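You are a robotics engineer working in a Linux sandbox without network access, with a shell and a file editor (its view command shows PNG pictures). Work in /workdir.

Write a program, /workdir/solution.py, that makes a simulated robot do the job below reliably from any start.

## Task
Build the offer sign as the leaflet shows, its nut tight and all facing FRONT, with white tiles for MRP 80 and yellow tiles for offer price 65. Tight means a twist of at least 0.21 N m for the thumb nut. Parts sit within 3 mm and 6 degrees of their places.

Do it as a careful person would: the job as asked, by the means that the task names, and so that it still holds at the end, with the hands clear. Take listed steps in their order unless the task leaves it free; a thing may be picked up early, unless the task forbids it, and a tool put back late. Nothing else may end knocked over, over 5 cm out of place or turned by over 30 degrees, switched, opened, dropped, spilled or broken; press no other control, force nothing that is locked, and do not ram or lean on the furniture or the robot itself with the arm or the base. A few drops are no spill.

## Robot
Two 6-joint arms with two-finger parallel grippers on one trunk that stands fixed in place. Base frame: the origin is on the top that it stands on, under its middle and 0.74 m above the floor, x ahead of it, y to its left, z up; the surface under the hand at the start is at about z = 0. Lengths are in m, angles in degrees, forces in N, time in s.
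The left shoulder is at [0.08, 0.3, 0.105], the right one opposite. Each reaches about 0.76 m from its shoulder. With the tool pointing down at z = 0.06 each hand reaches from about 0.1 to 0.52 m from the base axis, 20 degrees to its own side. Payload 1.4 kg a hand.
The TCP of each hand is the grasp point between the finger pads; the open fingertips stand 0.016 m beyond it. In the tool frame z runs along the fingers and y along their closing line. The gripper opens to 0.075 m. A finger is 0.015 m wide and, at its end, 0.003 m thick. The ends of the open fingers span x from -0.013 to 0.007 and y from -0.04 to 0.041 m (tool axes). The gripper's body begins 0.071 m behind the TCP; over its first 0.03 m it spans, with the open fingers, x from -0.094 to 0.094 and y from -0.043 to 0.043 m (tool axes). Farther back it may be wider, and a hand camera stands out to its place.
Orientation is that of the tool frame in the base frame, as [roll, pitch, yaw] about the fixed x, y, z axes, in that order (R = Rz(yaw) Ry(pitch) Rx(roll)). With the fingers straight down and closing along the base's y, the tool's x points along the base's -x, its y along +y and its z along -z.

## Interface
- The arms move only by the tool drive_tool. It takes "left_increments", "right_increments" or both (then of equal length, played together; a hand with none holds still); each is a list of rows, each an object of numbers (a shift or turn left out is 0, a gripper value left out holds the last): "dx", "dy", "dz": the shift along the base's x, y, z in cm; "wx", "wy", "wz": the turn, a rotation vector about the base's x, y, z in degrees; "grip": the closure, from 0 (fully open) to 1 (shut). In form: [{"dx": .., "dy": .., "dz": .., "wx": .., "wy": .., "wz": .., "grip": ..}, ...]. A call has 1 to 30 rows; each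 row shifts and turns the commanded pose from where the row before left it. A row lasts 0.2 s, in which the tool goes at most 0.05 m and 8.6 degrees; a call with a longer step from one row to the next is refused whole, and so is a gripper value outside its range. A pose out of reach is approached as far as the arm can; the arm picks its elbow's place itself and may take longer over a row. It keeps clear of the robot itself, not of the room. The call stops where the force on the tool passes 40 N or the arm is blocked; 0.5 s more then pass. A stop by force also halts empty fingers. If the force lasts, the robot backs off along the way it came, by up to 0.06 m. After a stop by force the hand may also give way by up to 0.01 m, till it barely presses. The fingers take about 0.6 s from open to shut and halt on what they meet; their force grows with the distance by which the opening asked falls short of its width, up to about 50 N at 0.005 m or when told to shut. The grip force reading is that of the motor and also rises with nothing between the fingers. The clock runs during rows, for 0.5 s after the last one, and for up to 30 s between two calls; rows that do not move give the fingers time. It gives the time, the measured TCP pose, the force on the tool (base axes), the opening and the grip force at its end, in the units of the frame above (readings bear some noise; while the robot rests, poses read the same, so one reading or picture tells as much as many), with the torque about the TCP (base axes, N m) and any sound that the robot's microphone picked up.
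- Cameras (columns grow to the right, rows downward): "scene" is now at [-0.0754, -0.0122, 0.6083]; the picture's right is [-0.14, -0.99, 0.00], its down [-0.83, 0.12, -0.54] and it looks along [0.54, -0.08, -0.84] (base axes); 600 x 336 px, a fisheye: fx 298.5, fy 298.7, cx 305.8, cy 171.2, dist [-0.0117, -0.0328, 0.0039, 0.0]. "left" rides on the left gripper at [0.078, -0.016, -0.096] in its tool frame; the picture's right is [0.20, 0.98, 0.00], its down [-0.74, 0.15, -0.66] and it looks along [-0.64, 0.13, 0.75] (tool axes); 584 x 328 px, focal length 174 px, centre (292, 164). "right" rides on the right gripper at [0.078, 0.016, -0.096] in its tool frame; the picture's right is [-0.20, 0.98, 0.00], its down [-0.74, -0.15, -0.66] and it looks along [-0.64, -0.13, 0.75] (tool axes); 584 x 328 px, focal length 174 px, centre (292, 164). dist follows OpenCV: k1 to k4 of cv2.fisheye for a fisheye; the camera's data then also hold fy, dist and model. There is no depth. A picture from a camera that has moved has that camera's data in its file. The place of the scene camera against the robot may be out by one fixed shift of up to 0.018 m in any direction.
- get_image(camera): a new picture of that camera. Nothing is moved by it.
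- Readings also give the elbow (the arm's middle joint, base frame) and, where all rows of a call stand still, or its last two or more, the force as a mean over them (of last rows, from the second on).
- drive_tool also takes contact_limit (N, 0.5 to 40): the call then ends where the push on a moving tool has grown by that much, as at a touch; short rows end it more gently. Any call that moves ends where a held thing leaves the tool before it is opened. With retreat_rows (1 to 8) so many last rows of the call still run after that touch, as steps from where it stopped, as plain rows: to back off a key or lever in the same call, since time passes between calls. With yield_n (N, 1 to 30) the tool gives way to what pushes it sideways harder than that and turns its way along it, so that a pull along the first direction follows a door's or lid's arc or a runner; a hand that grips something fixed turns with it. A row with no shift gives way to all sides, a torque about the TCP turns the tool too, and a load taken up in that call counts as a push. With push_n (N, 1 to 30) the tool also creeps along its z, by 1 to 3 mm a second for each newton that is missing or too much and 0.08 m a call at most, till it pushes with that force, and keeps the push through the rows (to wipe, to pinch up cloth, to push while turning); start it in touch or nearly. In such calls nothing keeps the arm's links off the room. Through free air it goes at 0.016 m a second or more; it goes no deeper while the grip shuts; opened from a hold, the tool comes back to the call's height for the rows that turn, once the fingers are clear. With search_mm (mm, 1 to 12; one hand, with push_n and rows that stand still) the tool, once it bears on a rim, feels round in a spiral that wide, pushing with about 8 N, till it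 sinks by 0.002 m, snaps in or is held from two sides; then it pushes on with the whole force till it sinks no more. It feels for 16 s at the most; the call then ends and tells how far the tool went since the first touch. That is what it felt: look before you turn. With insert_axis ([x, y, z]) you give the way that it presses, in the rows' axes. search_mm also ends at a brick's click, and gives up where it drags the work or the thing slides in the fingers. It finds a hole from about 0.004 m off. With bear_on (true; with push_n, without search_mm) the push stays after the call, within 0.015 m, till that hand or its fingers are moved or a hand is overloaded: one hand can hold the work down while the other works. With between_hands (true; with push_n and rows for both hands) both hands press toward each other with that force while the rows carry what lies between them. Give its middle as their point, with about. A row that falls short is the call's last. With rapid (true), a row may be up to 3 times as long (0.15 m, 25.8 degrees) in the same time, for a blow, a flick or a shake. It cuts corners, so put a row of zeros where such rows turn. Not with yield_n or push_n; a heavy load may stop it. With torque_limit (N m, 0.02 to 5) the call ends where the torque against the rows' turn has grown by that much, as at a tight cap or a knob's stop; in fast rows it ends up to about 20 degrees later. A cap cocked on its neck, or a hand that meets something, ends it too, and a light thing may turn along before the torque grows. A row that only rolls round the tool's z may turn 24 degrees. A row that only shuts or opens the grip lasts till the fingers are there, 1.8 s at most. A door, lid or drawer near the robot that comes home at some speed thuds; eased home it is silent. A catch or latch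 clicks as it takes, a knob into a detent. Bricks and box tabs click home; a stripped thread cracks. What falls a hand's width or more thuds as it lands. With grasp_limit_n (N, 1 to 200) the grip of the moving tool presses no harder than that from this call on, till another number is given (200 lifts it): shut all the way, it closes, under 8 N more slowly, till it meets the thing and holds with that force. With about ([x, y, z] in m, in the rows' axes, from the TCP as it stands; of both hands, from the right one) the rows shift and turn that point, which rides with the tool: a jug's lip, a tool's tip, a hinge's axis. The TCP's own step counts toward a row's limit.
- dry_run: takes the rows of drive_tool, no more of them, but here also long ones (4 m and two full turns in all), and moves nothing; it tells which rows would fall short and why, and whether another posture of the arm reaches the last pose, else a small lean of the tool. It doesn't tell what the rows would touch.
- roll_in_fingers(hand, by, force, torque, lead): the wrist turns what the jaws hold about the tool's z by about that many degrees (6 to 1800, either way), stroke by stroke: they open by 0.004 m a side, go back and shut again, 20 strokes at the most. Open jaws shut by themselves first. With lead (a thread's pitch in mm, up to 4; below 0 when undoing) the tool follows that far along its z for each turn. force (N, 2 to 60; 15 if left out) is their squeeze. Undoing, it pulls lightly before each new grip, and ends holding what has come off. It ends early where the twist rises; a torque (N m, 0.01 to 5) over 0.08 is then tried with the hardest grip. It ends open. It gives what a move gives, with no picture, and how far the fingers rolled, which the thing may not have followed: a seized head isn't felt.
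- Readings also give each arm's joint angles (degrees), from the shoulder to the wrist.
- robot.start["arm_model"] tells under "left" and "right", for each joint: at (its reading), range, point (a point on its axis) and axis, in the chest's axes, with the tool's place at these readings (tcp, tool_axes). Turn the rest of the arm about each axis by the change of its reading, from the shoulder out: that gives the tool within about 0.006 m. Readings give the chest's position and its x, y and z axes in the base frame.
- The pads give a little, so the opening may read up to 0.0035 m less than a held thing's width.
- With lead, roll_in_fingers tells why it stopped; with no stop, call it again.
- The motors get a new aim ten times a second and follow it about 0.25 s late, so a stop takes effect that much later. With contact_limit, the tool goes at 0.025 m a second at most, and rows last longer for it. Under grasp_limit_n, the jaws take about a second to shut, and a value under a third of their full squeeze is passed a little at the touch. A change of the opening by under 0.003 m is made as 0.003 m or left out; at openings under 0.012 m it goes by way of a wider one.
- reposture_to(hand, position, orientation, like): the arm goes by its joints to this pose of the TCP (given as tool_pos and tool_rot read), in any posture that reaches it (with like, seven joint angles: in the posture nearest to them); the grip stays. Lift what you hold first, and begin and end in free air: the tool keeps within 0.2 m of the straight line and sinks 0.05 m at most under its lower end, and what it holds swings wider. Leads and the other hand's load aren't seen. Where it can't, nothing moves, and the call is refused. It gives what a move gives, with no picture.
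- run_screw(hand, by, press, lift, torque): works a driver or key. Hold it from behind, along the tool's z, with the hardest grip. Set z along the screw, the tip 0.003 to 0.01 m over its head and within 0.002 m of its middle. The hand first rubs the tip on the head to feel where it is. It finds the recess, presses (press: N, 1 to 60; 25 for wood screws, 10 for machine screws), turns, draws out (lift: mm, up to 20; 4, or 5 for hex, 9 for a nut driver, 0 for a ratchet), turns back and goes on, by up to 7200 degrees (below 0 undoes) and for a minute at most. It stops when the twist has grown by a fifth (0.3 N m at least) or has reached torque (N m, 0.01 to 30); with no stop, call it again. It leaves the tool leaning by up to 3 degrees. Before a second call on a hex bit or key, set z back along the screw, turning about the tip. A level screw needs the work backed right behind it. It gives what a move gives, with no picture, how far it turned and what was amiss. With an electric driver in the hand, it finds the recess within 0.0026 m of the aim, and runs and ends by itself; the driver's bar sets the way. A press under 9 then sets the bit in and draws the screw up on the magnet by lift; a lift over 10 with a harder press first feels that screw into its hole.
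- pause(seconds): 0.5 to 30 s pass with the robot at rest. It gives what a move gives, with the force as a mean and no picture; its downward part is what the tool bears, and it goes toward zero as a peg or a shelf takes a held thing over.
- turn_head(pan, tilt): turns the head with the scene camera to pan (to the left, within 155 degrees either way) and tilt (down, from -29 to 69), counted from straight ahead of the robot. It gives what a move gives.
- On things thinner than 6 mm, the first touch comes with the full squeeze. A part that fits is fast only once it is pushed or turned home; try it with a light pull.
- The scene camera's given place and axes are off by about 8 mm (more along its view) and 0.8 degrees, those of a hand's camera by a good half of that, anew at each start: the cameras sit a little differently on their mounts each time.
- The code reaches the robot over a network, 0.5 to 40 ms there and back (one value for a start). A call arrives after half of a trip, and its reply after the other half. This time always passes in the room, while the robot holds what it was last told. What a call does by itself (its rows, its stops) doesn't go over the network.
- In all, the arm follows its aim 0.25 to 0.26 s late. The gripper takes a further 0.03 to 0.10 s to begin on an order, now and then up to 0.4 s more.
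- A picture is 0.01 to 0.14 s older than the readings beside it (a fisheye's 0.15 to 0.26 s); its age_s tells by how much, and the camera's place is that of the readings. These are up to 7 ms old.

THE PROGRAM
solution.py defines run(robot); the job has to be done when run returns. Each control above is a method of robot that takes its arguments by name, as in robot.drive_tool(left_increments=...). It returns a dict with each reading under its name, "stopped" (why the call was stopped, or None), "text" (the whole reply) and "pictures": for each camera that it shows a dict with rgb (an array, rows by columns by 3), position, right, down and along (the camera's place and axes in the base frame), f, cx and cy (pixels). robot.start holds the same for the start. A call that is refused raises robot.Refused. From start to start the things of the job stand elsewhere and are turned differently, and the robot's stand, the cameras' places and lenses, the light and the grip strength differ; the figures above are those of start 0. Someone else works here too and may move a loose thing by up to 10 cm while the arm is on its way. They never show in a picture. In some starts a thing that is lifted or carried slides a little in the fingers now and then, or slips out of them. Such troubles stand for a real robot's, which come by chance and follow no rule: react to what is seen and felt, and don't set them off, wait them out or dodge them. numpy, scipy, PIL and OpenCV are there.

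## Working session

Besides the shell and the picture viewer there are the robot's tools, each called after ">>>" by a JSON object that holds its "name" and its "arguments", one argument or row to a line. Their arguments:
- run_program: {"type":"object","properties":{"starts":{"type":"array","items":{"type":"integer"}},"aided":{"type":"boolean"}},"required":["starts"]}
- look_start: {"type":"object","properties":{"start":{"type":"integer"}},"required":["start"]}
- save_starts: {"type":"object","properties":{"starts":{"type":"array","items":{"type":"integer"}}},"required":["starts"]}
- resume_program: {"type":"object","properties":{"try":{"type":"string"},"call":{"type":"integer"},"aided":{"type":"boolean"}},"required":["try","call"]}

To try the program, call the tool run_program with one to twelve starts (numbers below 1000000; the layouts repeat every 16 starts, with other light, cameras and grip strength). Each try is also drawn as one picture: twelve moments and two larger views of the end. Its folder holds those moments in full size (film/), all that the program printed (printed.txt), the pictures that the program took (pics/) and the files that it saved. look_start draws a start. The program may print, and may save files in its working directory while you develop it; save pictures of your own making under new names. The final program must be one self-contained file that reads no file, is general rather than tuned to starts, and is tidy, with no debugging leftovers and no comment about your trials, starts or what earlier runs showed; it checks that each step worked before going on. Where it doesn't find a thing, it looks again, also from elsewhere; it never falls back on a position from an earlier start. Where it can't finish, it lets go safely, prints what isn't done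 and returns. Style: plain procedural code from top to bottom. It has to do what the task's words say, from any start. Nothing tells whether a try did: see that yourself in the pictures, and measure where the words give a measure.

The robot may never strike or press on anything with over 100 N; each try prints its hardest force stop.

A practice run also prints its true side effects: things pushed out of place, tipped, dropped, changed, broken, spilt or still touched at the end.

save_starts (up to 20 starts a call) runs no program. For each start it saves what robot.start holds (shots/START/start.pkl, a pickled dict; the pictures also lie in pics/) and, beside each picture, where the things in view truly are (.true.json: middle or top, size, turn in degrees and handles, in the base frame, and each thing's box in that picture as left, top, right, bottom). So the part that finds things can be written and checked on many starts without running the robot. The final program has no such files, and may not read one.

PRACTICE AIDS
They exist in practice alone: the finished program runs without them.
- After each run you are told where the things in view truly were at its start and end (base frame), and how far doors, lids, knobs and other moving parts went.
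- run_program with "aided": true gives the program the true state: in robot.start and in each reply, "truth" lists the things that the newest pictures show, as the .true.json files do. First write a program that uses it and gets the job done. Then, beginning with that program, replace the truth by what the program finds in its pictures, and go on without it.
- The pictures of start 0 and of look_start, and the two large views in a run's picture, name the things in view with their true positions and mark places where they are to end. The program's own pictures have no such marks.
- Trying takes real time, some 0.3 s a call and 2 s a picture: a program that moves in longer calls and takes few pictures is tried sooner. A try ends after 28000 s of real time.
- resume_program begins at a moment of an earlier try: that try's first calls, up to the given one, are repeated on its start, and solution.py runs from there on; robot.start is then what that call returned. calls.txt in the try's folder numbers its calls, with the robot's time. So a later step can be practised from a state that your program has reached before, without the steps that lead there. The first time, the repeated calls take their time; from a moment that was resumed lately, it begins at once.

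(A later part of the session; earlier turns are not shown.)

View /workdir/v/a.png

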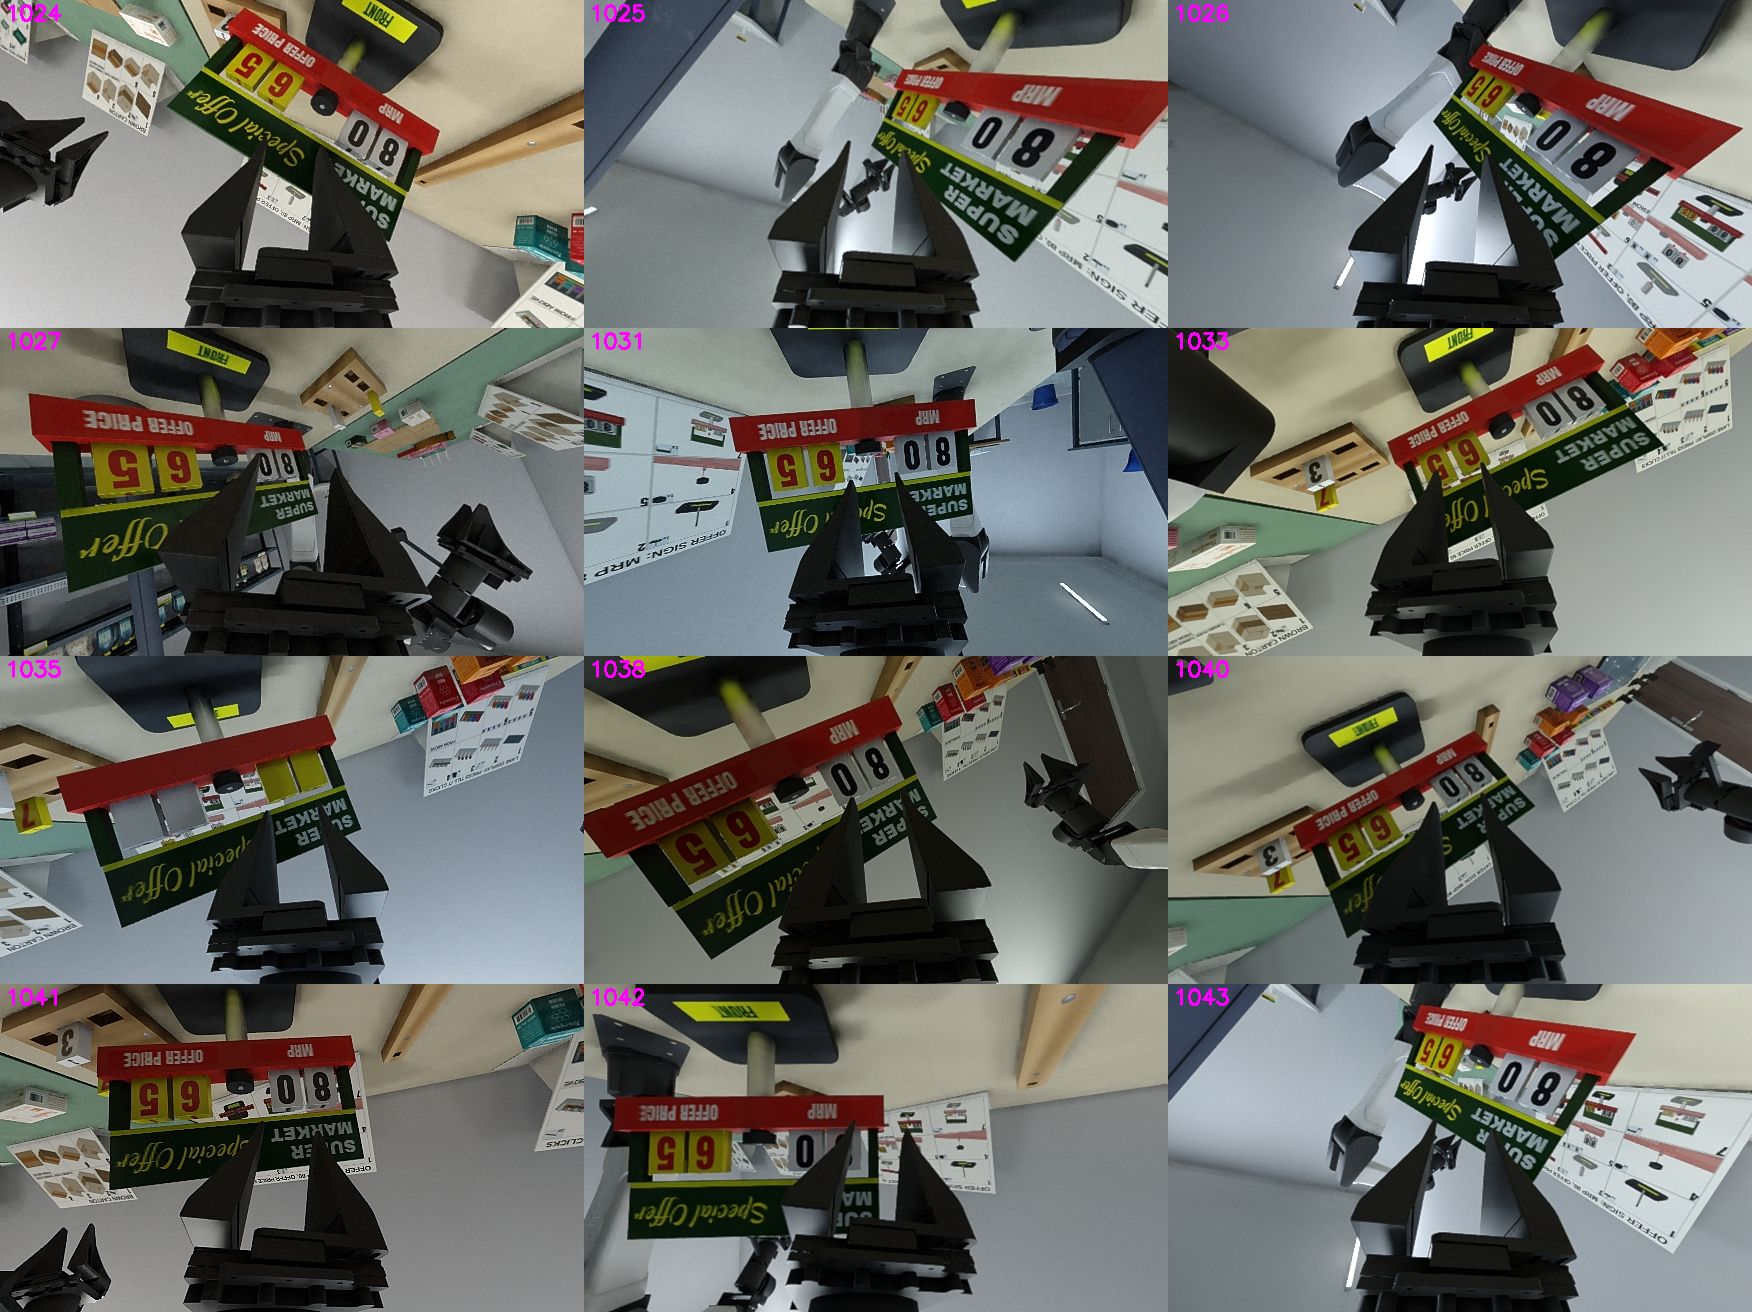

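View /workdir/v/b.png

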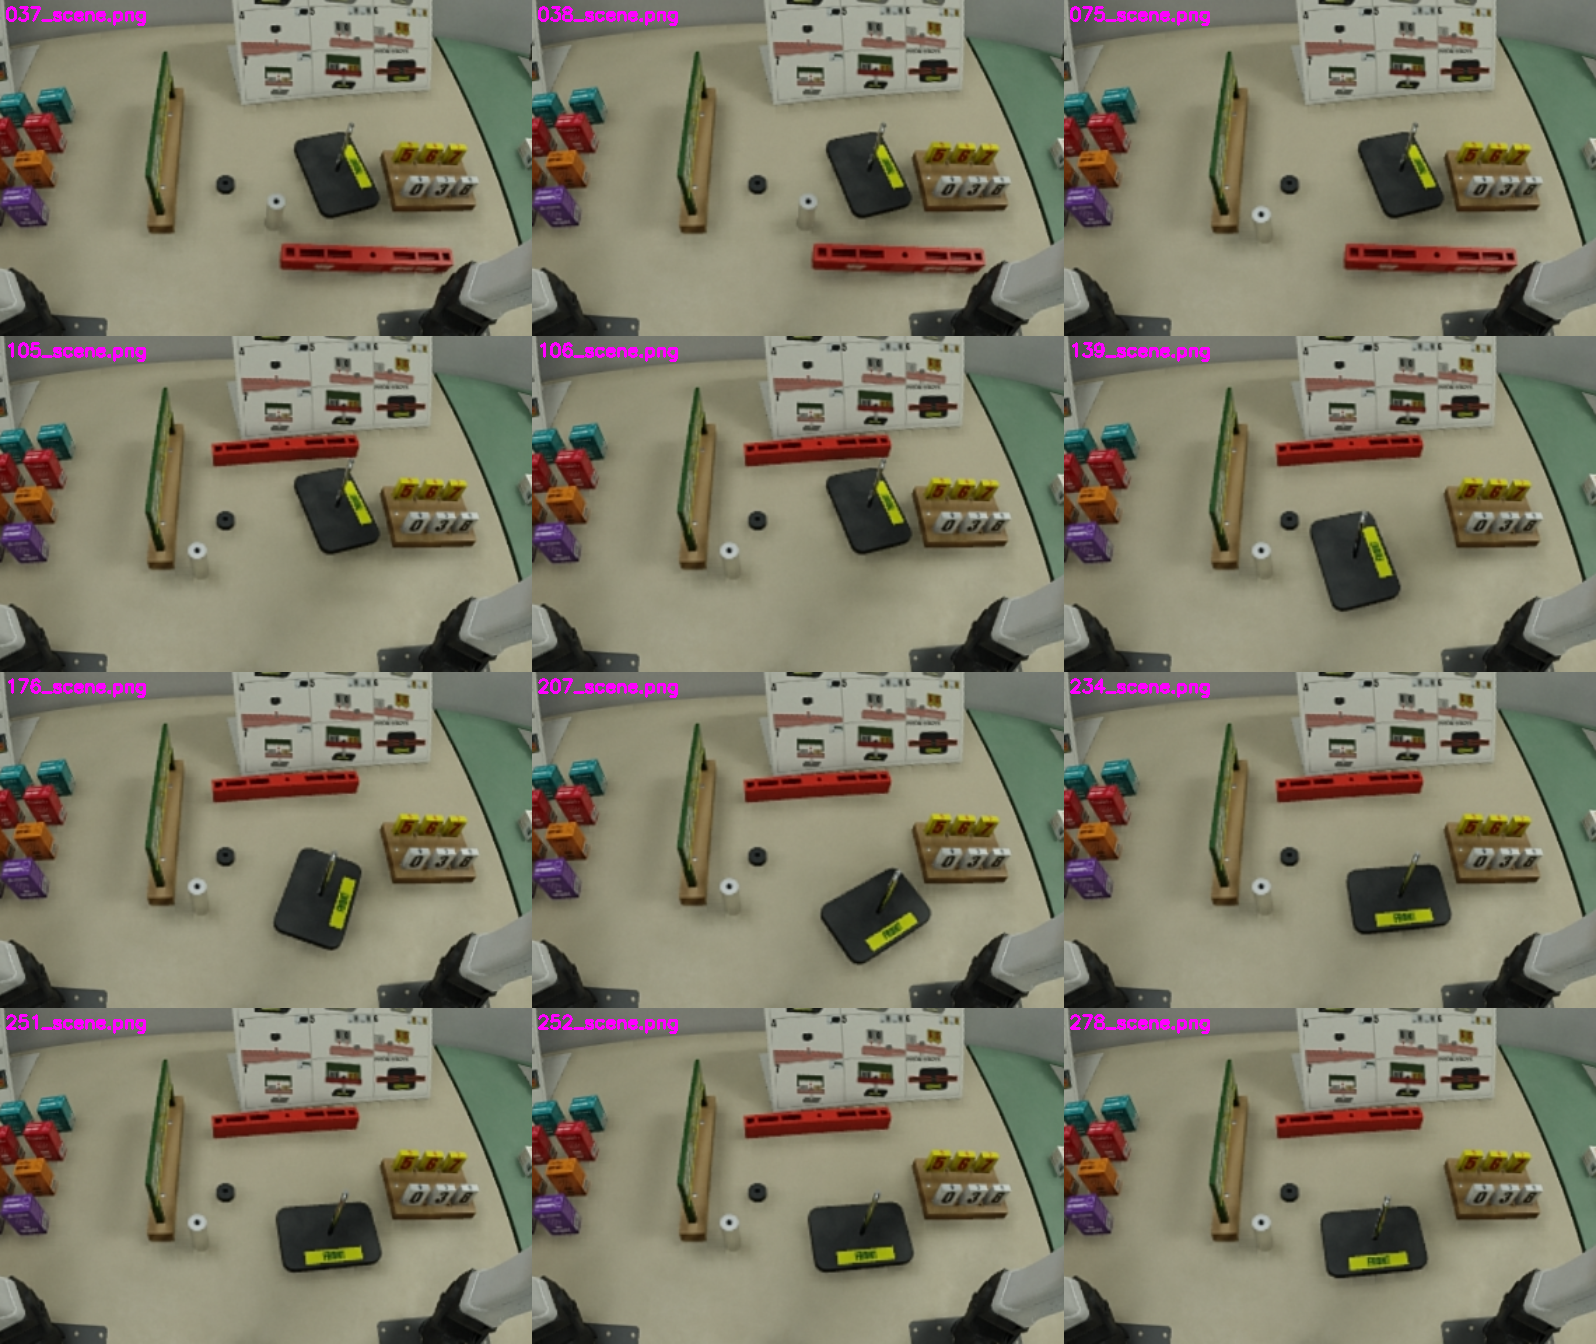

